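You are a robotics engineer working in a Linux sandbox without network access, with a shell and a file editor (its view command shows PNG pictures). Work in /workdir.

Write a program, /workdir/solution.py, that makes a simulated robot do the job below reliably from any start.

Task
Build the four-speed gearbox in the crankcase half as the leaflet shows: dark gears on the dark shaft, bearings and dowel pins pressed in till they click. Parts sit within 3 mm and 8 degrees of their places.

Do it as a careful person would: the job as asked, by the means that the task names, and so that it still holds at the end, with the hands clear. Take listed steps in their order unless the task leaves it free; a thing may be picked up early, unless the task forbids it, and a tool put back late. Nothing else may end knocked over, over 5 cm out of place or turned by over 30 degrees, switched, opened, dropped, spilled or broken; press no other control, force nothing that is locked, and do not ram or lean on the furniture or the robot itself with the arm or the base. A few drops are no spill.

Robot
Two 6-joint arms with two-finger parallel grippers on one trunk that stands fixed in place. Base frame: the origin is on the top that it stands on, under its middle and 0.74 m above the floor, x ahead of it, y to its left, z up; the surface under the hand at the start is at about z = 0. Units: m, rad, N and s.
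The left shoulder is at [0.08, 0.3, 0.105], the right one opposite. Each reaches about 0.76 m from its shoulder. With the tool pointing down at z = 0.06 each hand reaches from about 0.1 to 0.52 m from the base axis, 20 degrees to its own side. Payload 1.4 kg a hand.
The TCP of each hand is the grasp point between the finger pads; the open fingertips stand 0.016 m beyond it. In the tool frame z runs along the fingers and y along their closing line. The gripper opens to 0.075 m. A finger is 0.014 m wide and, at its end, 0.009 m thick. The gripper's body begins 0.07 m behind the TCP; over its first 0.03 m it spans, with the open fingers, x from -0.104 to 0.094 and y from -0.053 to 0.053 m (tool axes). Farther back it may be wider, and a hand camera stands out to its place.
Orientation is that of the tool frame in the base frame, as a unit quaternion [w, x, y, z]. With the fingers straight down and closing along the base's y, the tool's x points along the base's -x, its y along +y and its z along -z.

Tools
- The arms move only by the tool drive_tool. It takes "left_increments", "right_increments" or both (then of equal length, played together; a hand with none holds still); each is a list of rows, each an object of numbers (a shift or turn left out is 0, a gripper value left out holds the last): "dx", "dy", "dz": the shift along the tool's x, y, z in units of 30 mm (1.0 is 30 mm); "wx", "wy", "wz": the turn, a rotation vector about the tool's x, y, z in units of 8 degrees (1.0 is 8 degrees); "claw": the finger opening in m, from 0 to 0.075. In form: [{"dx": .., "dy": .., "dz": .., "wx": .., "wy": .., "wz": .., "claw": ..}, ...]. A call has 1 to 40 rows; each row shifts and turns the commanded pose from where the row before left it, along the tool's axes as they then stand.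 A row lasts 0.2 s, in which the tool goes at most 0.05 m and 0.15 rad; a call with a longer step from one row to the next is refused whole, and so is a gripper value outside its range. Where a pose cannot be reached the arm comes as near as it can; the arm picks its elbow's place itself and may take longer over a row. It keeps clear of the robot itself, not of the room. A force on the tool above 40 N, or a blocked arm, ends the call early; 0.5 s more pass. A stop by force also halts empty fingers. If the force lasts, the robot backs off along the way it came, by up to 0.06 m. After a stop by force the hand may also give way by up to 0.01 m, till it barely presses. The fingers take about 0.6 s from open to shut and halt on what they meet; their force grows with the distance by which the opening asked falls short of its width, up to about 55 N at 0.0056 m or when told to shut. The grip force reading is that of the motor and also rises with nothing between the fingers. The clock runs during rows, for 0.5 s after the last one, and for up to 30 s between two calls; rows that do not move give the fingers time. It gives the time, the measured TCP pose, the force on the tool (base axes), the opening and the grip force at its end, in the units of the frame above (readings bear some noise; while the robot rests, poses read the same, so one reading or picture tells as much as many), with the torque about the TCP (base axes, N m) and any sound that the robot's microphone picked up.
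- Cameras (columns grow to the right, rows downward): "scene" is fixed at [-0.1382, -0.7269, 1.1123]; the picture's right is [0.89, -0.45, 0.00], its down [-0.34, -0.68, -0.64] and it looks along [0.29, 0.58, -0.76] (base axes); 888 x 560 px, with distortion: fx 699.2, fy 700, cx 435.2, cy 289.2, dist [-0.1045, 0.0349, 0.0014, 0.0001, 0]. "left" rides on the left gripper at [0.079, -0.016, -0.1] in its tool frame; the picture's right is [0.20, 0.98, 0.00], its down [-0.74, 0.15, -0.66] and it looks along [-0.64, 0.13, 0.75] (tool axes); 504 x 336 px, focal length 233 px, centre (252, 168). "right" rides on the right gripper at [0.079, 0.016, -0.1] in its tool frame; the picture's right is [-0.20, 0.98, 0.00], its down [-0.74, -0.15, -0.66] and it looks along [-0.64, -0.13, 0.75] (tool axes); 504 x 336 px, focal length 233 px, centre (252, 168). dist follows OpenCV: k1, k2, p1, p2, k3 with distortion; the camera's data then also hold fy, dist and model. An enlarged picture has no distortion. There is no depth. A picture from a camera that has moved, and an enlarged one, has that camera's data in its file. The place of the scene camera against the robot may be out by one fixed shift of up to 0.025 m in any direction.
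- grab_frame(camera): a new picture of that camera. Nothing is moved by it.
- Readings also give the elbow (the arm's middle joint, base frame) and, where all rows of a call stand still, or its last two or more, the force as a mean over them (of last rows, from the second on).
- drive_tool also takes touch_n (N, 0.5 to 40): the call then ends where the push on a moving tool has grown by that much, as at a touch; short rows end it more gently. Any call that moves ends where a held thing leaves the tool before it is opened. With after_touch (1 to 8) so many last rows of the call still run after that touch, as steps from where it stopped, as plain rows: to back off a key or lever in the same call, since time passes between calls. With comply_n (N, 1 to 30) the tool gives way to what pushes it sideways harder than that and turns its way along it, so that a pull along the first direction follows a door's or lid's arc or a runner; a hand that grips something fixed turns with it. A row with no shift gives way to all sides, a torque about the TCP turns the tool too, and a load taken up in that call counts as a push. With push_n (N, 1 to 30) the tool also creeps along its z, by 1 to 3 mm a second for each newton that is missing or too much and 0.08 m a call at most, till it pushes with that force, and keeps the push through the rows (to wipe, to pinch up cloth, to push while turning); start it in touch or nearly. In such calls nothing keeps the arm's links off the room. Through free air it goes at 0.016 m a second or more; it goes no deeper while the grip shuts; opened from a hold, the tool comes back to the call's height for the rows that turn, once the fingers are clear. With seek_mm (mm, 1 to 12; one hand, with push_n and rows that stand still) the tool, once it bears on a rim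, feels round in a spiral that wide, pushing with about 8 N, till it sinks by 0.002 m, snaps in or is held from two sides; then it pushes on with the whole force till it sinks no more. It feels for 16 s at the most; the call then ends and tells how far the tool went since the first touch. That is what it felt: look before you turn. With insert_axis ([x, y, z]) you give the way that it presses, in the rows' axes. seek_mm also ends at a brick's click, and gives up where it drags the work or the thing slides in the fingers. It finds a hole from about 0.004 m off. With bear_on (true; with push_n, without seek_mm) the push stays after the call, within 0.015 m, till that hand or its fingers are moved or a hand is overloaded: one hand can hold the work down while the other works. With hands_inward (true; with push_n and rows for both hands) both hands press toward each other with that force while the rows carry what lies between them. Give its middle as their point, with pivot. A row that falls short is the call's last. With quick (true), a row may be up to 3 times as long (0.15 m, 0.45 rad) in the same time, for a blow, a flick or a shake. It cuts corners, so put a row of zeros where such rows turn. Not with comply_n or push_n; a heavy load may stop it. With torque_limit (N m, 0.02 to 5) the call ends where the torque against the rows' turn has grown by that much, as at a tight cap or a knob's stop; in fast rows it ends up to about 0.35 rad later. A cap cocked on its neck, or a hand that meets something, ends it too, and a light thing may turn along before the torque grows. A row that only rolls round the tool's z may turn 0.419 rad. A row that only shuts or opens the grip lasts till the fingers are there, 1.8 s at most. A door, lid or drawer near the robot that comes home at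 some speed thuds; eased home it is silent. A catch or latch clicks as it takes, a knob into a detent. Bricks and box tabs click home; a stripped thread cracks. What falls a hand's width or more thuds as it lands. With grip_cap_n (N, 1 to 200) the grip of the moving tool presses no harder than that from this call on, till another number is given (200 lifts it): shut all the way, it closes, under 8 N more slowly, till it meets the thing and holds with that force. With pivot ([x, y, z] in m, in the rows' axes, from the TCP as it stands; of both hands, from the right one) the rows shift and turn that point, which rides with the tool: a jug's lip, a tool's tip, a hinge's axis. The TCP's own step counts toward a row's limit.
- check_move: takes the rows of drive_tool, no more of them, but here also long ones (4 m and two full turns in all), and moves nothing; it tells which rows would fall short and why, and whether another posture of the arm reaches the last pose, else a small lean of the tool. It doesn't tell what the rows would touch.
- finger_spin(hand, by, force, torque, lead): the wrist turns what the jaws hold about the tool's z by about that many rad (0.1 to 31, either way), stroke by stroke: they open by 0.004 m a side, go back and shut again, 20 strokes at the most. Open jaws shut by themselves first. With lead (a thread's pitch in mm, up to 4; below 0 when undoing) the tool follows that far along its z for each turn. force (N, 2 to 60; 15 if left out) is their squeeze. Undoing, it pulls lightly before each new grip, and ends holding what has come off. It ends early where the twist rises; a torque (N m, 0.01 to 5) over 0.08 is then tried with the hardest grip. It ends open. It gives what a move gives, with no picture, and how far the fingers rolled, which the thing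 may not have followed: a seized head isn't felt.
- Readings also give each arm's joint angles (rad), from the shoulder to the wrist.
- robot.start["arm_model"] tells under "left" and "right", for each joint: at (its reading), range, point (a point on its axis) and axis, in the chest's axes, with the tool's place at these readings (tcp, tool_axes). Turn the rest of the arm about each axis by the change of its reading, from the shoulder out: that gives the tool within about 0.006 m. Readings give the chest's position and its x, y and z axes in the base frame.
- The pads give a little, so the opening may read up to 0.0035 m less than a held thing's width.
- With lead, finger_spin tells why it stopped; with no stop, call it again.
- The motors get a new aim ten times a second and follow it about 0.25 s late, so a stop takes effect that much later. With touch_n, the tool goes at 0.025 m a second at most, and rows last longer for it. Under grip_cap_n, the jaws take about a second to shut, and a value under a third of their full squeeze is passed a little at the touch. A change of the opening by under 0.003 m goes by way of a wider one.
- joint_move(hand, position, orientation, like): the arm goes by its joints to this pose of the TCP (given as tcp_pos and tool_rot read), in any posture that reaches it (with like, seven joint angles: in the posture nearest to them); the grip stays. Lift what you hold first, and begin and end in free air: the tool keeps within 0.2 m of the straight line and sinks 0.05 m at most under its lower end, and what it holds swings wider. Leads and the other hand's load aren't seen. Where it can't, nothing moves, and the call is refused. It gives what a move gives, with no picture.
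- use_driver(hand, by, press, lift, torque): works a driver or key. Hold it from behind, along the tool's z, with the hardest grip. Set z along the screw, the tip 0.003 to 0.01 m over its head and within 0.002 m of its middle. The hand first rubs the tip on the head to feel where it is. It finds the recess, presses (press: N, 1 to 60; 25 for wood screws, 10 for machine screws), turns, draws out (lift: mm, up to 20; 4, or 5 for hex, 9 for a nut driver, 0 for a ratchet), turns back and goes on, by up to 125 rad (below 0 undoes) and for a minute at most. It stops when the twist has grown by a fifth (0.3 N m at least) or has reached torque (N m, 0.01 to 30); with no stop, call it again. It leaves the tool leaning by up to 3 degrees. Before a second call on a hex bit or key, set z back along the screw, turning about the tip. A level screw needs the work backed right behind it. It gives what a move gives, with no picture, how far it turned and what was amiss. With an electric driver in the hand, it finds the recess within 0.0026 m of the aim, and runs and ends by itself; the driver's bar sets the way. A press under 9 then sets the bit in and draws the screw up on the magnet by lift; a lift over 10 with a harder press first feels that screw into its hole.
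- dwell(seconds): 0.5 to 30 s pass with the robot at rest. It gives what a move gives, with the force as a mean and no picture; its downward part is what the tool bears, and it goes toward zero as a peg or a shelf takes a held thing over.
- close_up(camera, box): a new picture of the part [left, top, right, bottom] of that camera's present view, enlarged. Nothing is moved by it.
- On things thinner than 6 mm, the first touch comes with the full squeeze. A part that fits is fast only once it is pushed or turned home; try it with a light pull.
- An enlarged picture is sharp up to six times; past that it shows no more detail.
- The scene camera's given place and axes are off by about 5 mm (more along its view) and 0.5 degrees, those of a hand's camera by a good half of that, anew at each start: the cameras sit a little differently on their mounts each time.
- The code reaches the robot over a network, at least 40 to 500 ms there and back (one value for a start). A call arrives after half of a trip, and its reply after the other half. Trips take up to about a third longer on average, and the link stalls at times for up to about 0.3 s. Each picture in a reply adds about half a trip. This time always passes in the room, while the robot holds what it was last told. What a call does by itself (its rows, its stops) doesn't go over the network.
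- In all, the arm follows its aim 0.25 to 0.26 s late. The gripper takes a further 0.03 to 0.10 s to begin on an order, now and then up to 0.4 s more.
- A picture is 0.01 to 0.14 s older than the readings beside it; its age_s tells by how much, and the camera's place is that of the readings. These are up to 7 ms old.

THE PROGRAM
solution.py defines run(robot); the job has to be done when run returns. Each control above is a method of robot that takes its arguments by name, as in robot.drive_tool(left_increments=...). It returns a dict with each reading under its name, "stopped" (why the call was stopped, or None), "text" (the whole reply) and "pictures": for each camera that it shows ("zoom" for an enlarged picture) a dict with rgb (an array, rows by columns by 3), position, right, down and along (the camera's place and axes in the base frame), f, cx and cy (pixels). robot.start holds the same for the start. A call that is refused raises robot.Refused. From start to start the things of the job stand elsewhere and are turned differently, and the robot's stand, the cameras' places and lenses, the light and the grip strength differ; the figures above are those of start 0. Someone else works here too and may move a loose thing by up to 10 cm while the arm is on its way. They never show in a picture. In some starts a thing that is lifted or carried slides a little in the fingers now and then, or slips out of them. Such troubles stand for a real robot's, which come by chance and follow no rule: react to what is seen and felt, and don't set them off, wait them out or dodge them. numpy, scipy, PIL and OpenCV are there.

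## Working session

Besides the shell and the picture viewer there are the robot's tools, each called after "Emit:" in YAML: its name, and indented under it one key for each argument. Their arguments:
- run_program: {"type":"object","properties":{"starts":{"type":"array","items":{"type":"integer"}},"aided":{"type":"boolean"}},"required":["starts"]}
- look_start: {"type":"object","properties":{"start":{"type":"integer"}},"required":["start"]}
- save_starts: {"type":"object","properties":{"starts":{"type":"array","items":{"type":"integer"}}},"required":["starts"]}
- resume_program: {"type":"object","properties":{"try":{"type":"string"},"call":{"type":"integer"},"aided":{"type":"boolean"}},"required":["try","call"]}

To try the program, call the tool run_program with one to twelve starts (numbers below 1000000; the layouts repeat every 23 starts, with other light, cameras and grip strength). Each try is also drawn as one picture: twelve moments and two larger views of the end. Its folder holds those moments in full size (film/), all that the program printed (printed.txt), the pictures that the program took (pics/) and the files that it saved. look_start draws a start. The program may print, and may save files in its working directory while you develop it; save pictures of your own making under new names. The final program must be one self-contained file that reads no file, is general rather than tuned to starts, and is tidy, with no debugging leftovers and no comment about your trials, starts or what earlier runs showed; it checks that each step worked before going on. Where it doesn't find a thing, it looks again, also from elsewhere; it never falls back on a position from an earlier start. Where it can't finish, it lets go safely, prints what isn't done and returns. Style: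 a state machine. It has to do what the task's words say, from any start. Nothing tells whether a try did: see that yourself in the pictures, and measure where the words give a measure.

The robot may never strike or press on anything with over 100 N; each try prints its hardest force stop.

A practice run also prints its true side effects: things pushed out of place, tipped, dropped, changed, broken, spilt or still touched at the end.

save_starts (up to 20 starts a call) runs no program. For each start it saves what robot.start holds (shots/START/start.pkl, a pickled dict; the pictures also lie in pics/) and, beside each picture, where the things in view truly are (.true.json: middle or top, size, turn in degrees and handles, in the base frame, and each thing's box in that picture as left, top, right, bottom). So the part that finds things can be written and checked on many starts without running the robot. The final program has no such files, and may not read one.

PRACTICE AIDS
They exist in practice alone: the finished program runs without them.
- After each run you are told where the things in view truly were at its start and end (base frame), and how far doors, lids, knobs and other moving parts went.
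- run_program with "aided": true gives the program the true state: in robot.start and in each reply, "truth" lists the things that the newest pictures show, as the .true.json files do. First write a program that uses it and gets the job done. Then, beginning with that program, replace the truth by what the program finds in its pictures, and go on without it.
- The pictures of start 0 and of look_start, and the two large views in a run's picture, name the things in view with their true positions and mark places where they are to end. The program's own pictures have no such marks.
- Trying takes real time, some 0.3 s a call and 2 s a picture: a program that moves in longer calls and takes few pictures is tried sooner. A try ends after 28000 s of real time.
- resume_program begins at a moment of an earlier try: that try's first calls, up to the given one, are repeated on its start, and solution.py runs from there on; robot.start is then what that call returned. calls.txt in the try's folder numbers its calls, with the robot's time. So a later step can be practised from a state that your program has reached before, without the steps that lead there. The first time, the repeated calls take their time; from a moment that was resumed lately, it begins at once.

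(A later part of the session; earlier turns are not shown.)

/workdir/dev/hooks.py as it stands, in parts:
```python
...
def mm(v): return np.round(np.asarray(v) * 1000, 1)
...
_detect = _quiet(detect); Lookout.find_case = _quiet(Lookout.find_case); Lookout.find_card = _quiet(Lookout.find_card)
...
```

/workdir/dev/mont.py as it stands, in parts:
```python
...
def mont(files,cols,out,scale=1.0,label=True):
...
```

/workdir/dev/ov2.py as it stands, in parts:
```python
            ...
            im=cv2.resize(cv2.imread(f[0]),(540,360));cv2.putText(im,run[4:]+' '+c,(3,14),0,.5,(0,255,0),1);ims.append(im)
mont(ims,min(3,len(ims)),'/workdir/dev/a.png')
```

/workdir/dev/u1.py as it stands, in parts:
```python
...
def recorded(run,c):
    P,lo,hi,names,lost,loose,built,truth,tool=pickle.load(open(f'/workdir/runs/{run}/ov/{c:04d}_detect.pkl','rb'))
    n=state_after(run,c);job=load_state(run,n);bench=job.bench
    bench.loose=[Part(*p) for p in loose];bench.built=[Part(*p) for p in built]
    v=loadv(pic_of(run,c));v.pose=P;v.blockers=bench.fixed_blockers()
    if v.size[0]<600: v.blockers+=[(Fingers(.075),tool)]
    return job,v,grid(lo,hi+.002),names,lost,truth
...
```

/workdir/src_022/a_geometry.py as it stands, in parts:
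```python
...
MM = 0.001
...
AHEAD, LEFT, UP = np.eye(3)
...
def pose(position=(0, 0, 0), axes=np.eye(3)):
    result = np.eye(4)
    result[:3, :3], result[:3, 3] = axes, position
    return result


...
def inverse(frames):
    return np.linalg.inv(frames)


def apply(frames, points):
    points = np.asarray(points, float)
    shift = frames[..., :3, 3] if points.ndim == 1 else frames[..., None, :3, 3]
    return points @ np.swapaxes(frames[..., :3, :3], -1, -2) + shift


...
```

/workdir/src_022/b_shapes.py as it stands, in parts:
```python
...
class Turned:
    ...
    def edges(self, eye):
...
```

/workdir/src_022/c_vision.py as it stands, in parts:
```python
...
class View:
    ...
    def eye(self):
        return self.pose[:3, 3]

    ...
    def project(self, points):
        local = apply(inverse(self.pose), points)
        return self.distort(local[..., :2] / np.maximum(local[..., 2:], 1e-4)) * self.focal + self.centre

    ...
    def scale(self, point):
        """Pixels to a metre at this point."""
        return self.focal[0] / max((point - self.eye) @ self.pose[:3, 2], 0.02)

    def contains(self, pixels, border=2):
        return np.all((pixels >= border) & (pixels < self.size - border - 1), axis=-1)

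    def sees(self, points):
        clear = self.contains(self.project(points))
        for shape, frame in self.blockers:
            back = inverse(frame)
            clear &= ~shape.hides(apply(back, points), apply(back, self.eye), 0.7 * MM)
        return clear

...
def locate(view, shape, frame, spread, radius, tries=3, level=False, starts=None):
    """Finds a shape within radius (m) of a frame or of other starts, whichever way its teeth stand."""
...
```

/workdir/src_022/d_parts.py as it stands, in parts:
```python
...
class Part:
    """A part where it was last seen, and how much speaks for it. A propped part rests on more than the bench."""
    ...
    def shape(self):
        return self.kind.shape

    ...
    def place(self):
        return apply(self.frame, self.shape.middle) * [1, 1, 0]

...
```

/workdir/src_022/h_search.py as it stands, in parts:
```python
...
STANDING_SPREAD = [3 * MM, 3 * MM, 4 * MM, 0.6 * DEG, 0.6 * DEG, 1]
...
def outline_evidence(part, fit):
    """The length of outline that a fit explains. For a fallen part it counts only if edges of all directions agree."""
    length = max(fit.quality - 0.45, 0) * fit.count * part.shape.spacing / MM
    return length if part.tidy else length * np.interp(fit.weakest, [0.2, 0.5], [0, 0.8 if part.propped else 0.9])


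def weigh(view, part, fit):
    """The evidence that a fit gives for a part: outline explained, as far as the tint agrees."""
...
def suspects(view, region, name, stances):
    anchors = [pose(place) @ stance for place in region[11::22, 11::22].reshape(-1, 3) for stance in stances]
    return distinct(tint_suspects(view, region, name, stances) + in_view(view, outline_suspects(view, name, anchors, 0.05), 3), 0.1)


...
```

```bash
cd /workdir; f=runs/022_start65/log.txt; grep -n "dowel pin" $f | grep "detect\|; dowel" | sed 's/\(detect [0-9]* [0-9]* [0-9]*s\).*\(dowel pin[^;]*\).*/\1 \2/' | cut -c1-100 | head -20; grep -A1 " case \[" $f | grep -o "dowel pin[^;]*\|missing.*" | cut -c1-100 | tr '\n' ';'; echo; grep "CHOOSE\|plan" $f | sed -n '5,14p;30,60p' | cut -c1-140; grep -h "dowel" runs/020_start19/log.txt | sed -n 1,6p | grep -o "dowel pin[^;]*"
```

```text
8:  14   11.0   detect 13 15 111s dowel pin [ 418. -304.] 38
14:  26  151.8   detect 26 4 72s dowel pin [ 418. -304.] 38
20:  41  266.6   detect 41 3 25s dowel pin [ 418. -304.] 38
43:  95  420.9   detect 95 1 6s dowel pin [ 414. -306.] 34
55: 125  507.7   detect 125 1 5s dowel pin [ 415. -305.] 37
63: 137  537.8    bearing [ 337. -249.] 210; bearing [ 216. -113.] 187; main shaft [472. -70.] 123; 
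297: 336  883.2    red bright gear [573. 470.] 166; red dark gear [513. 426.] 140; yellow bright gea
missing ['bearing', 'main shaft', 'counter shaft', 'kick shaft', 'white bright gear', 'red bright ge;missing ['dowel pin'];dowel pin [ 418. -304.] 38;missing ['dowel pin'];dowel pin [ 418. -304.] 38;missing ['dowel pin'];
 209  664.9 CHOOSE ('main shaft', 'main')
 209  664.9   plan left  cost 3.2 tilt 30.0 spin -48.0 from [472.2 -69.5] 
 244  716.5 CHOOSE ('counter shaft', 'counter')
 245  725.5   plan right  cost 3.5 tilt 25.0 spin 24.0 from [ 478.9 -124.5] 
 275  766.8 CHOOSE ('white bright gear', 'counter')
 276  777.0   plan left  cost 8.3 tilt 5.0 spin -24.0 from [143.2  62.7] 
 303  818.1 CHOOSE ('kick shaft', 'kick')
 304  827.0   plan right  cost 1.8 tilt 20.0 spin -0.0 from [ 223.  -240.9] 
 329  861.9 CHOOSE ('red dark gear', 'main')
 330  871.9   plan left  cost 8.3 tilt 0.0 spin 84.0 from [542.3 345.3] 
 550 1250.1   plan left  cost 12.6 tilt -10.0 spin 36.0 from [ 133.3 -188.4] 
 588 1322.5 CHOOSE ('bronze bush', 'main')
 588 1322.5   plan left  cost 5.4 tilt 10.0 spin -60.0 from [336.7 -69.4] 
 618 1369.6 CHOOSE ('bronze bush', 'counter')
 618 1369.6   plan left  cost 6.1 tilt 10.0 spin -48.0 from [227.6 -35. ] 
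 643 1408.4 CHOOSE ('shift drum', 'drum')
 643 1408.4   plan left  cost 3.9 tilt 15.0 spin -36.0 from [505.   57.2] 
 683 1465.8 CHOOSE ('dowel pin', 'near pin')
 684 1487.7   plan right relay [196.   23.1   0. ] True cost 12.8 tilt 5.0 spin -12.0 from [ 418.2 -304.1] 
 702 1515.5 CHOOSE ('dowel pin', 'near pin')
 703 1540.3   plan left  cost 9.1 tilt 15.0 spin -60.0 from [197.4  23.1] 
 732 1579.8 CHOOSE ('dowel pin', 'far pin')
dowel pin']
dowel pin [ 415. -262.] 32
dowel pin [467. 161.] 29
dowel pin [ 415. -262.] 32
dowel pin [467. 161.] 29
dowel pin [ 415. -262.] 32
dowel pin [467. 161.] 29
dowel pin [ 415. -262.] 32
dowel pin [467. 161.] 29
```

```bash
cd /workdir/dev; sed -n 1,64p ../runs/022_start65/log.txt | cut -c1-120 | grep -v "fit " | awk '{print $1,$3,$4,$5,$6}' | tr '\n' ';' | cut -c1-1500; cat u1.py; cat u3.py | head -30
```

```text
0 SURVEY   ;5 case [368.8 85.1 0.;5    ;5 SEARCH   ;7 detect 6 15 126s;10 detect 8 15 134s;12 detect 11 15 128s;14 detect 13 15 111s;16 detect 15 15 132s;17 detect 17 15 113s;20 detect 20 4 88s;22 detect 21 4 85s;25 detect 23 4 106s;26 detect 26 4 72s;29 detect 27 4 92s;33 detect 30 4 91s;36 detect 36 3 15s;37 detect 37 3 17s;40 detect 38 3 25s;41 detect 41 3 25s;44 detect 42 3 22s;48 detect 45 3 35s;57 detect 56 3 14s;65 detect 64 3 24s;67 detect 67 1 4s;70 detect 70 1 4s;72 detect 72 1 5s;75 detect 74 1 6s;78 detect 78 1 3s;80 detect 80 1 3s;83 detect 83 1 2s;85 detect 85 1 1s;88 detect 87 1 5s;90 detect 90 1 4s;93 detect 93 1 4s;95 detect 95 1 6s;98 detect 98 1 6s;100 detect 100 1 4s;102 detect 102 1 7s;105 detect 105 1 3s;107 detect 107 1 3s;110 detect 110 1 4s;112 detect 112 1 5s;114 detect 114 1 5s;117 detect 116 1 6s;120 detect 119 1 5s;123 detect 123 1 3s;125 detect 125 1 5s;127 detect 127 1 3s;130 detect 130 1 4s;133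 detect 132 1 8s;135 detect 135 1 5s;137 detect 137 1 5s;137 lost bearing [] ;137 case [368.8 85.1 0.;137 bearing [ 337. -249.];137 CHOOSE ('bearing', 'main') ;
from st import *
import cProfile,pstats
# re-run detection on recorded views
def recorded(run,c):
    P,lo,hi,names,lost,loose,built,truth,tool=pickle.load(open(f'/workdir/runs/{run}/ov/{c:04d}_detect.pkl','rb'))
    n=state_after(run,c);job=load_state(run,n);bench=job.bench
    bench.loose=[Part(*p) for p in loose];bench.built=[Part(*p) for p in built]
    v=loadv(pic_of(run,c));v.pose=P;v.blockers=bench.fixed_blockers()
    if v.size[0]<600: v.blockers+=[(Fingers(.075),tool)]
    return job,v,grid(lo,hi+.002),names,lost,truth
def show(r): return "; ".join(f"{q.name}{'' if q.standing else ' LYING'}{' PROPPED'*q.propped} {(q.place[:2]*1000).round()} {q.evidence:.0f}" for q in r)
if __name__=='__main__':
  run=sys.argv[1];a,b=int(sys.argv[2]),int(sys.argv[3]);prof=cProfile.Profile() if 'prof' in sys.argv else None
  for f in sorted(glob.glob(f'/workdir/runs/{run}/ov/*_detect.pkl')):
    c=int(f.split('/')[-1][:4])
    if not a<=c<=b: continue
    job,v,region,names,lost,truth=recorded(run,c);n=[0]
    def look(p): n[0]+=1;return v
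    t=time.time()
    if prof: prof.enable()
    r=detect(look,v,region,job.bench,names,set(KINDS),lost,lost)
    if prof: prof.disable()
    print(c,len(names),lost,f'{time.time()-t:.1f}s zooms {n[0]}',show(r),flush=True)
  if prof: pstats.Stats(prof).sort_stats('cumtime').print_stats(28)
from u1 import *
run,c=sys.argv[1],int(sys.argv[2]);true=np.array(eval(sys.argv[3]))/1000
job,v,region,names,lost,truth=recorded(run,c);bench=job.bench;name=names[0]
g=detect.__globals__
o0=g['outline_suspects'];keep={}
def o(view,name,anchors,radius):
    kind=KINDS[name]
    t=time.time()
    hits=[hit for anchor in anchors if view.contains(view.project(apply(anchor, kind.shape.middle)), -30) for hit in slide(view, kind.shape, anchor, radius, 2, level=True, whole=True)]
    hits.sort(key=lambda h:-h[0]);print(len(anchors),'anchors',f'{time.time()-t:.0f}s')
    n=0
    for i,(s,f) in enumerate(hits):
        p=apply(f,kind.shape.middle)
        near=np.hypot(*(p-true)[:2])<.015
        if i<8 or (near and n<6):
            n+=near;P=Part(name,f);print(i,f'{s:.3f}',mm(p),'lean',round(np.degrees(lean(f))),'head',round(np.degrees(heading(f[:3,2]))),'tint',tint_scores(view,kind,f,np.zeros((1,3)))[0].round(2),bench.bears(P),'TRUE'*int(near))
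    return [Part(name, frame, score * (0.3 + tint_scores(view, kind, frame, np.zeros((1, 3)))[0])) for score, frame in hits[:150]]
g['outline_suspects']=o
for p in propped_suspects(v,region,name,bench):
    e=examine(v,p);print('sus',mm(apply(p.frame,p.shape.middle)),round(np.degrees(lean(p.frame))),round(p.evidence,2),'->',mm(apply(e.frame,p.shape.middle)),round(np.degrees(lean(e.frame))),round(e.evidence))
```

```bash
cd /workdir/dev; cat > q2.py <<'E'
from u1 import *
run=sys.argv[1];pt=np.array(eval(sys.argv[2]))/1000;a,b=int(sys.argv[3]),int(sys.argv[4]);ims=[]
for f in sorted(glob.glob(f'/workdir/runs/{run}/ov/*_detect.pkl')):
    c=int(f.split('/')[-1][:4])
    if not a<=c<=b: continue
    job,v,region,names,lost,truth=recorded(run,c)
    u=v.project(pt)
    if v.contains(u):
        r=int(0.04*v.scale(pt));im=cv2.getRectSubPix(np.clip(v.rgb[...,::-1],0,255).astype(np.uint8),(3*r,2*r),tuple(map(float,u)))
        inreg=(pt[:2]>region[0,0,:2]).all() and (pt[:2]<region[-1,-1,:2]).all()
        im=cv2.resize(im,(300,200),interpolation=cv2.INTER_CUBIC);cv2.putText(im,f'{c} s{v.scale(pt)/1000:.1f} see{int(v.sees(pt[None])[0])} reg{int(inreg)}',(3,14),0,.5,(0,0,255),1);ims.append(im)
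mont(ims[:30],6,'/workdir/dev/a.png')
E
python3 q2.py 022_start65 "[473,120,11]" 0 140
```

```text
(no output)
```

View /workdir/dev/a.png

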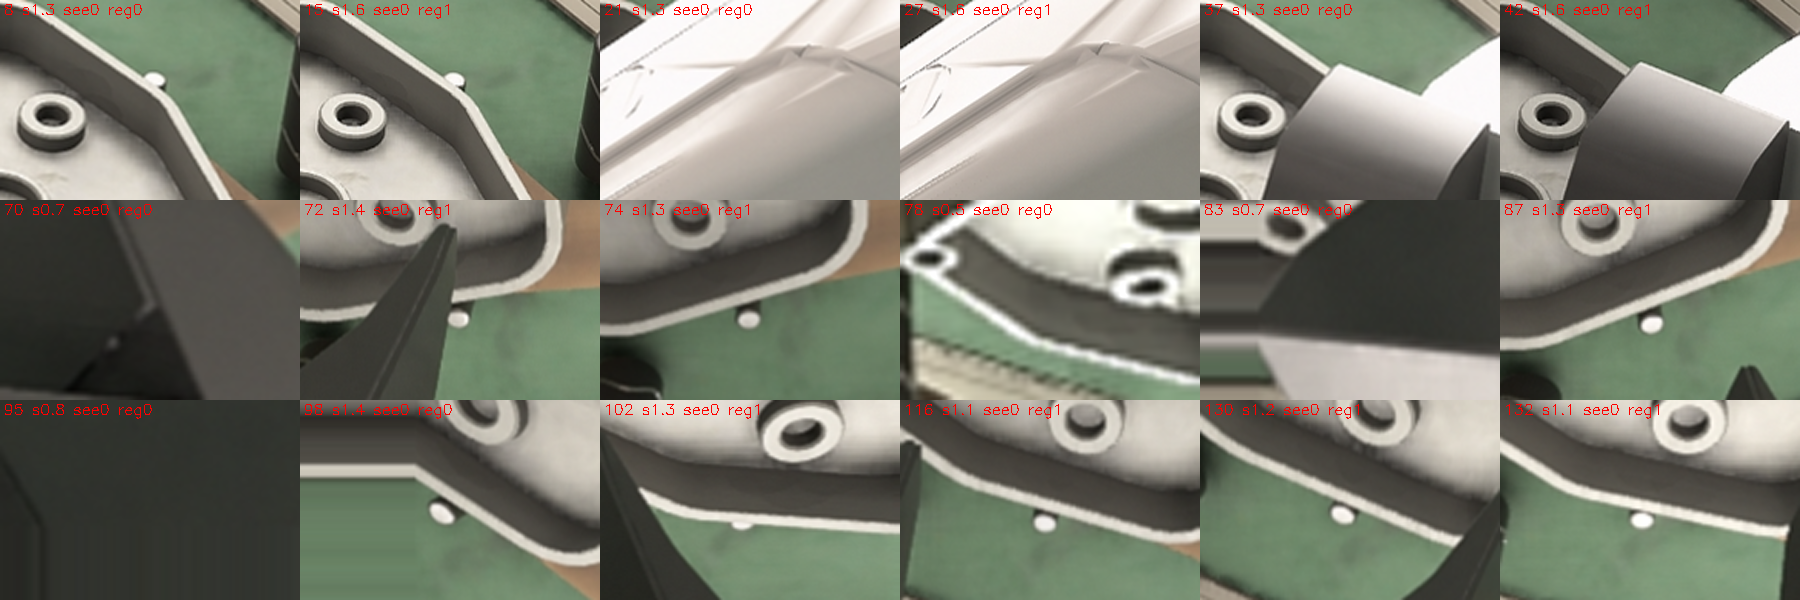

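```bash
cd /workdir/dev; grep "detect.*dowel" ../runs/020_start19/log.txt | cut -c1-200 | head;  grep "detect.*dowel" ../runs/022_start68/log.txt | cut -c1-200 | head -5; grep "detect.*dowel" ../runs/020_start22/log.txt | cut -c1-200 | head -5; cat > q3.py <<'E'
from u1 import *
run=sys.argv[1];pt=np.array(eval(sys.argv[2]))/1000
for c in map(int,sys.argv[3:]):
    job,v,region,names,lost,truth=recorded(run,c);name='dowel pin'
    S=suspects(v,region,name,[np.eye(4)])
    print(c,'eye',mm(v.eye),'suspects',[(tuple(mm(p.place[:2]).round()),round(float(p.evidence),2)) for p in S if np.linalg.norm(p.place-pt)<.03])
    p=Part(name,pose(pt));fit=locate(v,p.shape,p.frame,STANDING_SPREAD,8*MM,2,level=True);whole=len(p.shape.edges(apply(inverse(fit.frame),v.eye))[0])
    print('   fit',mm(fit.frame[:3,3]),round(fit.quality,2),fit.count,whole,'ev',outline_evidence(p,fit),weigh(v,p,fit),'sees',v.sees(np.array([pt+z*UP for z in (0,.011,.0176,.022)])))
E
python3 q3.py 022_start65 "[473,120,0]" 15 72 74 87 116 130 132; sed -n 1,229p ../src/c_vision.py
```

```text
  12   11.0   detect 11 15 163s bearing [ 333. -208.] 207; counter shaft [474. -82.] 139; main shaft [466. -28.] 106; dowel pin [ 415. -262.] 32
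  15   11.0   detect 13 15 151s shift drum [499.  99.] 151; yellow bright gear [360. 333.] 148; yellow dark gear [451. 314.] 135; main shaft [467. -28.] 123; dowel pin [467. 161.] 29
  16   11.1   detect 14 15 118s counter shaft [ 491. -110.] 120; counter shaft [492. -54.] 69; dowel pin [ 583. -241.] 32
  18   11.1   detect 17 15 122s bearing [432. 292.] 173; spacer ring [521.  73.] 104; main shaft [492. -54.] 95; dowel pin [470.  90.] 21
  11   10.9   detect 11 15 140s counter shaft [ 477. -121.] 133; main shaft [479. -66.] 90; dowel pin [ 567. -253.] 32
  13   10.9   detect 12 15 151s bearing [424. 281.] 192; yellow dark gear [350. 304.] 127; spacer ring [509.  61.] 126; main shaft [479. -66.] 119; dowel pin [460.  79.] 29
15 eye [-172.2 -546.6  799.7] suspects []
   fit [473.4 119.5  -0.2] 0.72 29 113 ev 7.8807331971159265 0.0 sees [False False False  True]
72 eye [269.7 222.3 277.6] suspects [((np.float64(475.0), np.float64(125.0)), 0.34)]
   fit [474.6 123.8  -0.4] 0.61 50 120 ev 7.842001127660666 0.0 sees [False False False False]
74 eye [273.6 180.1 278. ] suspects [((np.float64(476.0), np.float64(118.0)), 0.54), ((np.float64(475.0), np.float64(119.0)), 0.47)]
   fit [473.4 119.3   0.4] 0.59 80 121 ev 11.181899865692216 11.181899865692216 sees [False False  True  True]
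87 eye [276.7 145.3 276.7] suspects [((np.float64(476.0), np.float64(118.0)), 0.6), ((np.float64(477.0), np.float64(119.0)), 0.45)]
   fit [474.6 118.9   2.1] 0.52 87 120 ev 6.498189526166592 6.498189526166592 sees [False False  True  True]
116 eye [272.6  77.9 278.5] suspects [((np.float64(476.0), np.float64(118.0)), 0.55), ((np.float64(476.0), np.float64(122.0)), 0.37)]
   fit [474.4 120.1   2.1] 0.53 81 120 ev 6.206490497246056 6.206490497246056 sees [False False  True  True]
130 eye [254.8 135.1 283.7] suspects [((np.float64(472.0), np.float64(121.0)), 0.3)]
   fit [473.1 120.7  -0.9] 0.63 57 120 ev 10.178377671371722 0.0 sees [False False  True  True]
132 eye [264.3  42.9 277.5] suspects [((np.float64(476.0), np.float64(118.0)), 0.29)]
   fit [474.8 117.7   0.5] 0.58 70 120 ev 9.126748625352183 9.126748625352183 sees [False False  True  True]
# ---------------------------------------------------------------- fitting shapes to pictures

class View:
    """A picture, its lens, the pose of its camera and what hides things from it."""
    DIRECTIONS = 12

    def __init__(self, picture):
        left, _, right = np.linalg.svd(np.array([picture[key] for key in ("right", "down", "along")], float).T)
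        self.pose = pose(picture["position"], left @ right)
        self.focal = np.array([picture["f"], picture.get("fy", picture["f"])], float)
        self.centre = np.array([picture["cx"], picture["cy"]]) - 0.5
        self.distortion = picture.get("dist")
        self.rgb = np.asarray(picture["rgb"], np.float32)
        self.size = np.array(self.rgb.shape[1::-1])
        self.blockers = []
        self.cache = {}

    @property
    def eye(self):
        return self.pose[:3, 3]

    def distort(self, plane):
        if self.distortion is None:
            return plane
        k1, k2, p1, p2, k3 = self.distortion
        x, y = np.clip(plane[..., 0], -1.3, 1.3), np.clip(plane[..., 1], -1.3, 1.3)
        r2 = x * x + y * y
        gain = 1 + r2 * (k1 + r2 * (k2 + r2 * k3))
        return np.stack([x * gain + 2 * p1 * x * y + p2 * (r2 + 2 * x * x),
                         y * gain + p1 * (r2 + 2 * y * y) + 2 * p2 * x * y], -1)

    def project(self, points):
        local = apply(inverse(self.pose), points)
        return self.distort(local[..., :2] / np.maximum(local[..., 2:], 1e-4)) * self.focal + self.centre

    def on_plane(self, pixels, height):
        """Where the rays through these pixels meet a level plane."""
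        wanted = (np.asarray(pixels, float) - self.centre) / self.focal
        plane = wanted
        for _ in range(6):
            plane = plane + wanted - self.distort(plane)
        rays = np.concatenate([plane, np.ones_like(plane[..., :1])], -1) @ self.pose[:3, :3].T
        return self.eye + rays * (height - self.eye[2]) / np.minimum(rays[..., 2:], -1e-3)

    def scale(self, point):
        """Pixels to a metre at this point."""
        return self.focal[0] / max((point - self.eye) @ self.pose[:3, 2], 0.02)

    def contains(self, pixels, border=2):
        return np.all((pixels >= border) & (pixels < self.size - border - 1), axis=-1)

    def sees(self, points):
        clear = self.contains(self.project(points))
        for shape, frame in self.blockers:
            back = inverse(frame)
            clear &= ~shape.hides(apply(back, points), apply(back, self.eye), 0.7 * MM)
        return clear

    def gradients(self, shrink=1):
        """Colour gradients along x and y and the local brightness, as seven channels."""
        if ("gradients", shrink) not in self.cache:
            image = self.rgb
            if shrink > 1:
                image = cv2.resize(image, None, fx=1 / shrink, fy=1 / shrink, interpolation=cv2.INTER_AREA)
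            image = cv2.GaussianBlur(image, (0, 0), 0.8)
            grey = image.mean(2, keepdims=True)
            image = grey + 2 * (image - grey)
            level = cv2.GaussianBlur(grey, (0, 0), 2.5) + 40
            self.cache["gradients", shrink] = (cv2.Sobel(image, -1, 1, 0, scale=1 / 8),
                                               cv2.Sobel(image, -1, 0, 1, scale=1 / 8), level)
        return self.cache["gradients", shrink]

    def edge_maps(self, shrink):
        """For each direction, how surely an edge with that normal runs by each pixel."""
        if ("maps", shrink) not in self.cache:
            gx, gy, level = self.gradients(shrink)
            xx, xy, yy = (gx * gx).mean(2), (gx * gy).mean(2), (gy * gy).mean(2)
            size = np.sqrt(xx + yy)
            normal = 0.5 * np.arctan2(2 * xy, xx - yy)
            strength = edge_strength(size / level) * np.clip(size / (cv2.dilate(size, np.ones((3, 3))) + 1e-6), 0, 1) ** 3
            maps = []
            for k in range(self.DIRECTIONS):
                match = strength * np.maximum(np.cos(2 * (normal - k * np.pi / self.DIRECTIONS)), 0) ** 3
                maps.append(cv2.GaussianBlur(cv2.dilate(match.astype(np.float32), np.ones((2, 2))), (0, 0), 0.6))
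            self.cache["maps", shrink] = np.array(maps)
        return self.cache["maps", shrink]

    def tinted(self, points, tint):
        """For rows of points, how far the colour at each lies within a tint's ranges."""
        if tint not in self.cache:
            red, green, blue = np.moveaxis(np.log(cv2.GaussianBlur(self.rgb, (0, 0), 0.7) + 12), -1, 0)
            a, b = red - green, blue - green
            self.cache[tint] = ((a > tint[0]) & (a < tint[1]) & (b > tint[2]) & (b < tint[3])).astype(np.float32)
        return sample(self.cache[tint], self.project(points))


def edge_strength(contrast):
    return contrast ** 2 / (contrast ** 2 + 0.018 ** 2)


def sample(image, pixels):
    pixels = pixels.astype(np.float32)
    return cv2.remap(image, pixels[..., 0], pixels[..., 1], cv2.INTER_LINEAR, borderMode=cv2.BORDER_REPLICATE)


def visible_edges(view, shape, frame):
    """The points and directions of the shape's edges that the view shows, in the shape's frame."""
    points, tangents = shape.edges(apply(inverse(frame), view.eye))
    keep = view.sees(apply(frame, points))
    return points[keep], tangents[keep]


def image_edges(view, frame, points, tangents):
    pixels = view.project(apply(frame, points))
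    along = unit(view.project(apply(frame, points + 0.1 * MM * tangents)) - pixels)
    return pixels, np.stack([-along[:, 1], along[:, 0]], 1)


def nearest_edges(view, pixels, normals, reach):
    """Across each outline point, the offset to the likeliest edge and that edge's strength."""
    gx, gy, level = view.gradients()
    steps = np.arange(-np.ceil(2 * reach) - 2, np.ceil(2 * reach) + 3)
    line = pixels[:, None] + steps[None, :, None] * normals[:, None]
    gx, gy, nx, ny = sample(gx, line), sample(gy, line), normals[:, 0, None, None], normals[:, 1, None, None]
    across = np.sqrt(((gx * nx + gy * ny) ** 2).mean(2))
    along = np.sqrt(((gy * nx - gx * ny) ** 2).mean(2))
    before, middle, after = across[:, :-2], across[:, 1:-1], across[:, 2:]
    contrast = middle / sample(level, line)[:, 1:-1]
    strength = edge_strength(contrast) * (middle ** 2 / (middle ** 2 + along[:, 1:-1] ** 2 + 1e-9)) ** 3
    strength *= (middle >= before) & (middle > after)
    offset = steps[1:-1] + np.clip(0.5 * (before - after) / np.minimum(before + after - 2 * middle, -1e-6), -0.5, 0.5)
    best = np.argmax(strength * contrast ** 0.3 * np.exp(-0.5 * (offset / reach) ** 2), axis=1)
    rows = np.arange(len(pixels))
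    return offset[rows, best], strength[rows, best]


@dataclass
class Fit:
    """A shape's pose, the share of its visible outline found there, how well the pose is fixed, and the share found
    of the edges that run in the least supported direction."""
    frame: np.ndarray
    quality: float = 0.0
    count: int = 0
    information: np.ndarray = None
    weakest: float = 0.0


def refine(view, shape, frame, spread, reach, prior=None):
    """Moves a shape until its outline lies on the picture's edges; spread is the prior's uncertainty."""
    prior = frame if prior is None else prior
    stiffness = np.diag(1 / np.asarray(spread, float) ** 2)
    result = Fit(frame)
    for number, width in enumerate(np.r_[np.geomspace(max(reach, 1.2), 1.2, 6), 1.2, 1.2]):
        if number % 3 == 0:
            points, tangents = visible_edges(view, shape, frame)
            if len(points) < 8:
                return result
        pixels, normals = image_edges(view, frame, points, tangents)
        offset, strength = nearest_edges(view, pixels, normals, width)
        strength = strength * view.contains(pixels)
        shifted = view.project(apply(frame, points + 1e-5 * np.eye(3)[:, None]))
        shift = ((shifted - pixels) * normals).sum(-1).T / 1e-5
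        slope = np.hstack([shift, np.cross(points, shift)])
        step, pull = np.zeros(6), stiffness @ twist_between(frame, prior)
        for _ in range(3):
            weight = strength / (1 + ((offset - slope @ step) / width) ** 2) ** 2 / width ** 2
            information = slope.T @ (weight[:, None] * slope) * min(1.0, 80 / len(offset))
            push = slope.T @ (weight * offset) * min(1.0, 80 / len(offset))
            step = np.linalg.solve(information + stiffness, push + pull)
        frame = nudged(frame, step)
        found = strength * np.exp(-0.5 * ((offset - slope @ step) / 1.2) ** 2)
        shares = np.linalg.solve(normals.T @ normals + np.eye(2), normals.T @ (found[:, None] * normals))
        result = Fit(frame, float(found.mean()), len(offset), information, float(np.linalg.eigvals(shares).real.min()))
    return result


def slide(view, shape, frame, radius, count, level=False, whole=False):
    """Slides the outline, or what is in view of it, over the picture by up to radius (m), across the view or level;
    gives the best scores and their frames. In a whole outline, rare directions count for more than common ones."""
    points, tangents = shape.edges(apply(inverse(frame), view.eye)) if whole else visible_edges(view, shape, frame)
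    if len(points) < 12:
        return []
    middle = apply(frame, shape.middle)
    scale = view.scale(middle)
    shrink = int(np.clip(round(scale * shape.grain), 1, 4))
    every = max(1, len(points) // 150)
    pixels, normals = image_edges(view, frame, points[::every], tangents[::every])
    maps = view.edge_maps(shrink)
    span = int(np.ceil(radius * scale / shrink))
    bins = np.rint(np.arctan2(normals[:, 1], normals[:, 0]) / np.pi * view.DIRECTIONS).astype(int) % view.DIRECTIONS
    weights = np.maximum(np.bincount(bins, minlength=view.DIRECTIONS), 1) ** (-0.6 if whole else 0.0)
    totals = np.zeros((view.DIRECTIONS, 2 * span + 1, 2 * span + 1), np.float32)
    for (x, y), k in zip(((pixels + 0.5) / shrink + 0.5).astype(int).tolist(), bins.tolist()):
        x0, y0 = max(x - span, 0), max(y - span, 0)
        patch = maps[k, y0:max(y + span + 1, 0), x0:max(x + span + 1, 0)]
        x0, y0 = x0 - x + span, y0 - y + span
        totals[k, y0:y0 + patch.shape[0], x0:x0 + patch.shape[1]] += patch
    total = np.tensordot(weights / weights[bins].sum(), totals, 1)
    rows, columns = np.nonzero(total >= cv2.dilate(total, np.ones((5, 5))))
    hits = []
    for index in np.argsort(-total[rows, columns])[:count]:
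        shift = np.array([columns[index] - span, rows[index] - span]) * shrink
        move = view.on_plane(view.project(middle) + shift, middle[2]) - middle if level \
            else view.pose[:3, :2] @ shift / scale
        hits.append((total[rows[index], columns[index]], pose(move) @ frame))
    return hits


def variants(view, shape, frame, angle, share):
    """The frame, also tipped toward the camera and spun by an angle, and nearer or farther by a share."""
    middle, steps = apply(frame, shape.middle), (0, -1, 1)
    return [pose(middle + (middle - view.eye) * share * far, rotation(view.pose[:3, 0] * angle * tip))
            @ pose(-middle) @ frame @ about(2, angle * spin) for far in steps for tip in steps for spin in steps]


def locate(view, shape, frame, spread, radius, tries=3, level=False, starts=None):
    """Finds a shape within radius (m) of a frame or of other starts, whichever way its teeth stand."""
    spins = np.arange(4) * np.pi / 2 / shape.teeth if shape.teeth else [0.0]
    hits = [hit for start in starts or [frame] for spin in spins
            for hit in slide(view, shape, start @ about(2, spin), radius, tries, level)]
    hits.sort(key=lambda hit: -hit[0])
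    reach = 2.0 * np.clip(round(view.scale(apply(frame, shape.middle)) * shape.grain), 1, 4)
    fits = [refine(view, shape, start, spread, reach, frame @ about(2, twist_between(frame, start)[5]))
            for _, start in hits[:tries]]
    best = max(fits, key=lambda fit: fit.quality, default=Fit(frame))
    if best.quality > 0.35 and not level:
        prior = frame @ about(2, twist_between(frame, best.frame)[5])
        best = max(best, refine(view, shape, best.frame, spread, 1.5 * reach, prior), key=lambda fit: fit.quality)
    return best
```

```bash
cd /workdir; f=runs/022_start54/log.txt; awk '$1>=628 && $1<=760' $f | grep -v "detect.*s $\|rival" | cut -c1-170 | head -80
```

```text
 628 1432.0   fit dowel pin q0.58 n102 d [-0.7 -0.4  1.5] [1.  2.4 0.7] at [ 315.7 -201.9   42.5] z [2.2 1.4]
 628 1432.0    
 628 1432.0 CHOOSE ('dowel pin', 'far pin')
 628 1432.0   plan right relay [276.   -1.8   0. ] True cost 17.9 tilt 52.0 spin -0.0 from [ 273.8 -333.6] 
 628 1432.0 APPROACH 
 631 1449.9   fit dowel pin q0.67 n107 d [-3.1 -1.   2.4] [-0.2 -0.2 11. ] at [ 270.7 -334.6    2.4] z [-0.2  0.2]
 632 1449.9    
 632 1449.9 GRASP 
 634 1452.6   centre True 1 [-0.6  0.6] h 0.4
 636 1453.8   fit dowel pin q0.57 n105 d [-3.2  0.2  1.8] [ -0.3  -0.1 -42.8] at [ 274.  -335.2    1.8] z [-0.   0.3]
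 637 1455.1   EXC Interrupted('something holds the hand back') ['grasp:2254', 'centre:2684', 'centre:1004', 'nudge:2693', 'nudge:986', 'follow:2711', 'follow:962', 'check
 637 1455.1 RECOVER 
 641 1459.7 CHOOSE ('dowel pin', 'far pin')
 641 1459.7   plan left  cost inf tilt -46.0 spin -180.0 from [ 286.  -336.7] 
 641 1459.7 CHOOSE ('dowel pin', 'far pin')
 641 1459.7   plan left  cost inf tilt -46.0 spin -180.0 from [ 286.  -336.7] 
 641 1459.7 CHOOSE ('dowel pin', 'far pin')
 641 1459.7 SEARCH 
 650 1487.5   detect 644 1 75s dowel pin PROPPED [ 274. -335.] 17
 668 1567.8   detect 662 1 75s dowel pin [ 275. -334.] 23
 680 1633.9   lost dowel pin []
 680 1633.9   case [ 346.3 -291.8    0. ] card [ 521.4 -283.8    0. ] missing []
 680 1633.9    dowel pin [ 275. -334.] 23
 680 1633.9 CHOOSE ('dowel pin', 'far pin')
 680 1633.9   plan right relay [276.   -1.8   0. ] True cost 23.7 tilt 47.0 spin -0.0 from [ 275.1 -333.8] 
 680 1633.9 APPROACH 
 683 1670.5   fit dowel pin q0.65 n108 d [-1.1 -0.7  1.6] [ -1.1   0.4 -56.4] at [ 273.9 -334.6    1.6] z [ 1.1 -0. ]
 684 1670.5    
 684 1670.5 GRASP 
 686 1673.1   centre True 1 [ 1.  -0.8] h 0.3
 688 1674.3   fit dowel pin q0.60 n107 d [-0.8  1.1  1.2] [ -0.5   0.2 -44.2] at [ 276.8 -333.9    1.2] z [ 0.3 -0.4]
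 689 1675.6   EXC Interrupted('something holds the hand back') ['grasp:2254', 'centre:2684', 'centre:1004', 'nudge:2693', 'nudge:986', 'follow:2711', 'follow:962', 'check
 689 1675.6 RECOVER 
 693 1680.2 CHOOSE ('dowel pin', 'far pin')
 693 1680.2   plan left  cost inf tilt -46.0 spin -180.0 from [ 281.7 -334.5] 
 693 1680.2 CHOOSE ('dowel pin', 'far pin')
 693 1680.2   plan left  cost inf tilt -46.0 spin -180.0 from [ 281.7 -334.5] 
 693 1680.2 CHOOSE ('dowel pin', 'far pin')
 693 1680.2 SEARCH 
 700 1706.6   detect 696 1 49s dowel pin [ 274. -334.] 21
 706 1733.2   detect 702 1 53s dowel pin [ 274. -335.] 18
 727 1821.7   detect 722 1 56s dowel pin [ 274. -334.] 17
 734 1854.3   lost dowel pin []
 734 1854.3   case [ 346.3 -291.8    0. ] card [ 521.4 -283.8    0. ] missing []
 734 1854.3    dowel pin [ 274. -334.] 21
 734 1854.3 CHOOSE ('dowel pin', 'far pin')
 734 1854.3   plan right relay [276.   -1.8   0. ] True cost 23.5 tilt 47.0 spin 0.0 from [ 274. -334.] 
 734 1854.3 APPROACH 
 737 1895.4   fit dowel pin q0.62 n108 d [-4.5  0.   3. ] [-0.4  1.1 -5.4] at [ 269.5 -334.     3. ] z [ 1.1 -0. ]
 738 1895.4    
 738 1895.4 GRASP 
 740 1897.9   centre True 1 [-0.1 -0.4] h -0.0
 742 1899.1   fit dowel pin q0.63 n105 d [-3.3  1.2  0.3] [-0.1 -0.2 19.6] at [ 273.  -333.6    0.3] z [-0.1  0.1]
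 744 1901.5   centre True 2 [ 0.4 -0.8] h 0.7
 747 1904.7   fit dowel pin q0.67 n79 d [-3.8 -1.4  2. ] [-0.6  0.8  1.8] at [ 271.3 -333.5   19.5] z [2.2 0. ]
 747 1904.7   hold [15.2 -0.3 26.6] [-41.4   0.3] w 8.4 
 747 1904.7 SET_DOWN 
 747 1904.7   route 26 [25 43 63 80 80 80 89 85 49 29 29 29 29]
 749 1911.7   fit dowel pin q0.69 n76 d [-1.7 -2.5  0.8] [-0.8 -1.4 25.9] at [272.4  -3.1  22. ] z [-1.1 -1. ]
 751 1915.0   contact line miss [1.  2.4 3.4] F [-0.7 -1.2  3.1]
 754 1918.8 CHOOSE ('dowel pin', 'far pin')
 754 1918.8   plan right  cost 8.5 tilt -5.0 spin 36.0 from [277.    0.6] 
 754 1918.8 APPROACH 
 757 1926.1   fit dowel pin q0.74 n120 d [-0.9  0.4 -0.2] [ 1.1  0.8 16.3] at [276.2   1.   -0.2] z [1.4 0.2]
 758 1926.1    
 758 1926.1 GRASP 
 760 1928.7   centre True 1 [-1.1 -0.1] h 0.6
```

```bash
cd /workdir; grep -m3 -o "dowel pin \[[^;]*" runs/022_start54/log.txt | tr '\n' ';'; grep -o "dowel pin \[[^;]*" runs/015_start8/log.txt | head -3| tr '\n' ';'; echo; f=runs/022_start51/log.txt; awk '$1>=859 && $1<=1032' $f | grep -v "detect.*s $\|rival" | cut -c1-170 | head -120
```

```text
dowel pin [ 344. -478.] 16;dowel pin [ 274. -334.] 34;dowel pin [ 344. -478.] 16;dowel pin [ 344. -478.] 17;dowel pin [ 346. -474.] 38;dowel pin [ 346. -474.] 37;dowel pin [ 276. -331.] 20;
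 859 1701.2   fit shift drum q0.73 n238 d [ 0.7  0.3 -3.3] [ 1.3  0.5 15.2] at [407.8 138.9  22.7] z [1.4 0.1]
 859 1701.2   fit shift drum q0.71 n237 d [-0.   0.  -0.1] [-0.2  0.   4.7] at [407.1 138.6  25.9] z [0.8 0.1]
 859 1701.2    
 859 1701.2 CHOOSE ('dowel pin', 'near pin')
 859 1701.2   plan left  cost 10.3 tilt 25.0 spin -60.0 from [ 351.  -168.2] 
 859 1701.2 APPROACH 
 862 1738.4   fit dowel pin q0.75 n113 d [-2.9  1.2  1.2] [  0.6   0.9 -15.7] at [ 348.  -167.     1.2] z [ 0.8 -0.7]
 863 1738.4    
 863 1738.4 GRASP 
 864 1740.6   centre True 0 [-1.4 -0.4] h -1.7
 866 1741.9   fit dowel pin q0.71 n110 d [ 0.9 -1.4  1.5] [ 0.1  0.1 -1.4] at [ 349.9 -169.6    1.5] z [ 0.  -0.1]
 870 1747.2   centre True 4 [1.  0.2] h 0.1
 873 1750.1   fit dowel pin q0.82 n69 d [-1.6  2.4 -0.3] [ 1.1  1.9 20. ] at [ 350.  -169.    20.4] z [ 2.  -1.5]
 873 1750.1   hold [ 9.9  0.9 31.1] [-25.   -0.5] w 7.9 
 873 1750.1 CARRY 
 873 1750.1   route 26 [ 26  29  29  29  29  42  52  90  92 119 148 123  83]
 875 1757.7   fit Case q0.86 n254 d [0.1 1.  0.3] [-0.   0.1  0.1] at [359.3 111.1   0.3] z [0.1 0. ]
 876 1757.7   fit dowel pin q0.82 n74 d [-3.2 -2.2  2.5] [-0.5  0.1 -5.1] at [323.5 195.3  73.2] z [-0.3  0.4]
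 877 1760.8   hold [ 9.9  0.8 31.1] [-25.   -0.5] w 7.9 short 0.0 spin 24.2
 877 1760.8 ALIGN 
 878 1761.9   centre True 1 [-0.5  0.3] h -0.3
 879 1761.9   fit Case q0.87 n219 d [0.7 0.2 0.5] [-0.1 -0.  -0. ] at [360.  110.3   0.5] z [-0.   0.1]
 883 1767.4   centre True 4 [0.4 0.3] h -0.2
 883 1767.4 ENTER 
 884 1769.3   lower [-0.6 -0.3 -4.1] aim -7.0 F [-1.9  1.2  3. ]
 884 1769.3   height 5.9
 884 1769.3 INSERT 
 885 1770.8   bear 10 [-1.  -0.2 11.1] [324.4 196.8  78.6] False
 886 1772.4   bear 16 [-1.7  0.3 14.9] [324.2 196.5  77.3] False
 887 1773.9   bear 22 [-1.1  0.1 21.7] [323.1 196.7  72.4] False
 888 1775.4   bear 27 [-0.2  0.2 24.6] [320.8 196.7  69.3] False
 889 1776.6   height 3.3
 889 1776.6 RELEASE 
 892 1780.6 PRESS 
 895 1794.5   fit Case q0.79 n316 d [-1.9 -0.7 -0. ] [-0.3 -0.3 -0.4] at [357.3 109.4  -0. ] z [-0.3  0.3]
 896 1796.8   contact line miss [0.9 0.9 0.8] F [0.4 0.5 1.8]
 897 1797.9   centre True 1 [-0.9 -0.4] h -0.5
 898 1799.7   lower [-1.1  1.8 -1.9] aim 0.0 F [-1.4  1.1  0. ]
 899 1801.2   bear 10 [ 0.2 -0.6  5.5] [322.8 206.3  66.9] False
 900 1802.8   bear 16 [-0.8 -0.5 13. ] [322.2 205.7  65.7] False
 901 1804.3   bear 22 [ 0.7  0.6 21.7] [321.9 205.4  64.3] False
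 902 1805.9   bear 27 [ 0.3 -0.5 23.9] [320.2 206.9  60.3] False
 906 1811.8 CHECK 
 907 1811.8   fit Case q0.82 n357 d [ 0.7  2.4 -0.2] [ 0.  -0.3  0.4] at [359.9 112.5  -0.2] z [-0.3 -0. ]
 908 1811.8   fit dowel pin q0.46 n98 d [ 1.   1.7 -6.9] [ -0.4   0.8 -16.4] at [329.8 202.   34.1] z [0.  0.9]
 911 1822.4   fit Case q0.86 n357 d [-2.4  0.2 -0.6] [-0.3  0.4 -0.1] at [356.8 110.3  -0.6] z [0.4 0.3]
 912 1822.4   fit dowel pin q0.48 n89 d [-1.2 -0.5 -9.4] [-1.8 -1.7 -2.5] at [327.7 199.8  31.6] z [-2.3 -0.8]
 914 1827.7   fit Case q0.83 n270 d [1.5 0.3 1. ] [ 0.1 -0.3 -0.1] at [360.7 110.4   1. ] z [-0.3 -0.1]
 915 1827.7   fit dowel pin q0.44 n95 d [-1.1  0.8 -9.2] [-1.6  1.6  1.1] at [327.8 201.1  31.8] z [-0.9  2.1]
 915 1827.7    
 915 1827.7 SEARCH 
 920 1832.0   detect 917 1 66s dowel pin LYING PROPPED [361. 221.] 16
 928 1886.4   detect 926 1 52s dowel pin LYING PROPPED [374. 223.] 23
 946 1974.1   lost dowel pin []
 946 1974.1   case [359.2 110.1   0. ] card [547.1 103.4   0. ] missing []
 946 1974.1    dowel pin [ 301. -234.] 34; dowel pin LYING PROPPED [374. 223.] 23
 946 1974.1 CHOOSE ('dowel pin', 'near pin')
 946 1974.1   plan left  cost 12.9 tilt 34.0 spin -72.0 from [ 300.9 -233.8] 
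 946 1974.1 APPROACH 
 949 2037.2   fit dowel pin q0.82 n109 d [-2.4  1.1  2.8] [-0.1  0.1 12.7] at [ 298.6 -232.7    2.8] z [0.1 0.1]
 950 2037.2    
 950 2037.2 GRASP 
 953 2041.5   centre True 2 [1.4 0. ] h -1.0
 955 2042.8   fit dowel pin q0.73 n109 d [-0.2  0.7  0.9] [ -0.9  -0.2 -10.4] at [ 300.4 -236.1    0.9] z [-0.2  0.9]
 962 2051.3   centre False 7 [ 0.4 -0.6] h 1.4
 965 2054.2   fit dowel pin q0.75 n101 d [-1.7  4.1  0. ] [ -0.8  -0.3 -72.4] at [ 301.8 -235.5   26.4] z [-0.1  1.6]
 965 2054.2   hold [14.3  0.6 30.5] [-31.2  -0.7] w 8.7 
 965 2054.2 CARRY 
 965 2054.2   route 27 [ 29  29  29  29  29  29  48  63  80  89 126 140 101  73]
 967 2062.0   fit Case q0.86 n370 d [-1.2 -1.1  0.3] [ 0.   0.1 -0.2] at [358.  109.1   0.3] z [ 0.1 -0. ]
 968 2062.0   fit dowel pin q0.78 n102 d [-3.   3.6  2.4] [-1.2 -0.1  0. ] at [329.  202.8  76.9] z [-0.8  1. ]
 969 2065.3   hold [14.3  0.6 30.5] [-31.2  -0.7] w 8.7 short 0.0 spin -59.8
 969 2065.3 ALIGN 
 969 2065.3   centre True 0 [-0.  -0.6] h 0.9
 970 2065.3   fit Case q0.85 n343 d [ 0.4  0.9 -0.2] [ 0.1 -0.   0.2] at [359.6 111.1  -0.2] z [-0.  -0.1]
 970 2065.3   centre True 0 [0.4 0.3] h 1.2
 970 2065.3 ENTER 
 971 2068.3   lower [-0.  -0.6 -2.3] aim -7.0 F [-2.6  1.   4.3]
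 972 2070.1   lower [ 1.7 -1.1  6.4] aim 5.5 F [ 0.6 -0.7 -0.4]
 972 2070.1   height 16.4
 972 2070.1 ALIGN 
 972 2070.1   centre True 0 [1.  0.6] h 0.9
 973 2070.1   fit Case q0.85 n346 d [0.2 0.1 0.9] [ 0.  -0.1  0. ] at [359.4 110.2   0.9] z [-0.1 -0. ]
 974 2070.1   fit dowel pin q0.68 n100 d [-2.6  3.1  2.2] [-1.   0.1 -3.5] at [327.9 202.5  59. ] z [0.3 0.8]
 980 2078.4   centre True 6 [-0.4  0.5] h -0.2
 980 2078.4 ENTER 
 981 2080.3   lower [-0.7 -0.4 -2.9] aim -7.0 F [-2.8 -0.8  4.6]
 981 2080.3   height 7.1
 981 2080.3 INSERT 
 982 2081.9   bear 10 [-1.2  2.  10. ] [326.1 201.5  81. ] False
 983 2083.4   bear 16 [ 0.6 -0.3  7.6] [329.3 200.9  72.5] False
 984 2085.0   bear 22 [-1.1  0.8 21.6] [326.1 201.5  66.4] False
 985 2086.6   bear 27 [-1.3  0.3 27.8] [324.7 202.   64.7] False
 987 2088.9   height -1.1
 987 2088.9 RELEASE 
 990 2093.1 PRESS 
 992 2102.4   fit Case q0.80 n305 d [-0.6 -1.2 -1.1] [-0.1 -0.3 -0.2] at [358.6 108.9  -1.1] z [-0.3  0.1]
 993 2104.8   contact line miss [ 0.1 -0.  -0.2] F [-0.3  0.4  0. ]
 993 2104.8   centre True 0 [-0.9 -0.2] h -0.2
 994 2106.6   lower [-0.4  1.3  1.3] aim 0.0 F [0.1 0.4 0.9]
 995 2108.1     . drive l 4  p [332.3 187.1  81.5] F [-0.1 -0.1  8.7] w 0.0 39.3  {'heard': 'snap'}
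 995 2108.1   bear 10 [-0.1 -0.1  8.7] [331.5 204.9  78.9] True
 999 2114.1 CHECK 
1000 2114.1   fit Case q0.82 n385 d [1.1 2.  0.2] [-0.1 -0.4  0.4] at [360.3 112.1   0.2] z [-0.4  0.1]
1001 2114.1   fit dowel pin q0.54 n105 d [0.1 0.7 1.8] [ 1.7 -0.7  2.5] at [328.9 201.   42.8] z [-0.5 -1.8]
1001 2114.1    
1001 2114.1 CHOOSE ('dowel pin', 'far pin')
1001 2114.1   plan left relay [196.   48.1   0. ] True cost 16.0 tilt -31.3 spin -0.0 from [373.7 222.9] LYING
1001 2114.1 APPROACH 
1004 2144.4   fit Case q0.76 n205 d [ 2.1  5.2 -0.9] [ 0.7 -0.3 -0.3] at [361.3 115.3  -0.9] z [-0.3 -0.7]
1005 2144.4   fit dowel pin q0.63 n118 d [ 1.1 -2.1 -3.2] [-0.6  2.2 -2.1] at [375.5 209.9  24. ] z [-3.5 57.2]
1006 2144.4    
1006 2144.4 GRASP 
1008 2149.3   centre True 1 [-0.3 -0.8] h 0.7
1010 2150.9   fit Case q0.30 n162 d [-1.2 -2.1  0.7] [-0.5  0.2 -0.2] at [358.  108.    0.7] z [0.2 0.5]
1010 2150.9   fit Case q0.40 n110 d [  4.4 -28.2   7.9] [-2.1 -0.9 -6.3] at [363.6  82.    7.9] z [-0.8  2.1]
1011 2150.9   fit dowel pin q0.63 n92 d [-0.6  0.  -0.2] [ 0.2 -0.6 -1.9] at [375.  209.9  23.8] z [-3.6 57.2]
1018 2161.1   centre False 7 [-0.   0.7] h 1.5
1021 2164.0   fit dowel pin q0.72 n75 d [-0.   0.   0.1] [ 1.5 -0.5 23.5] at [374.7 209.9  44.5] z [-2.3 57.2]
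1021 2164.0   hold [-4.6 -0.1 28. ] [29.3 -0.1] w 8.5 
```

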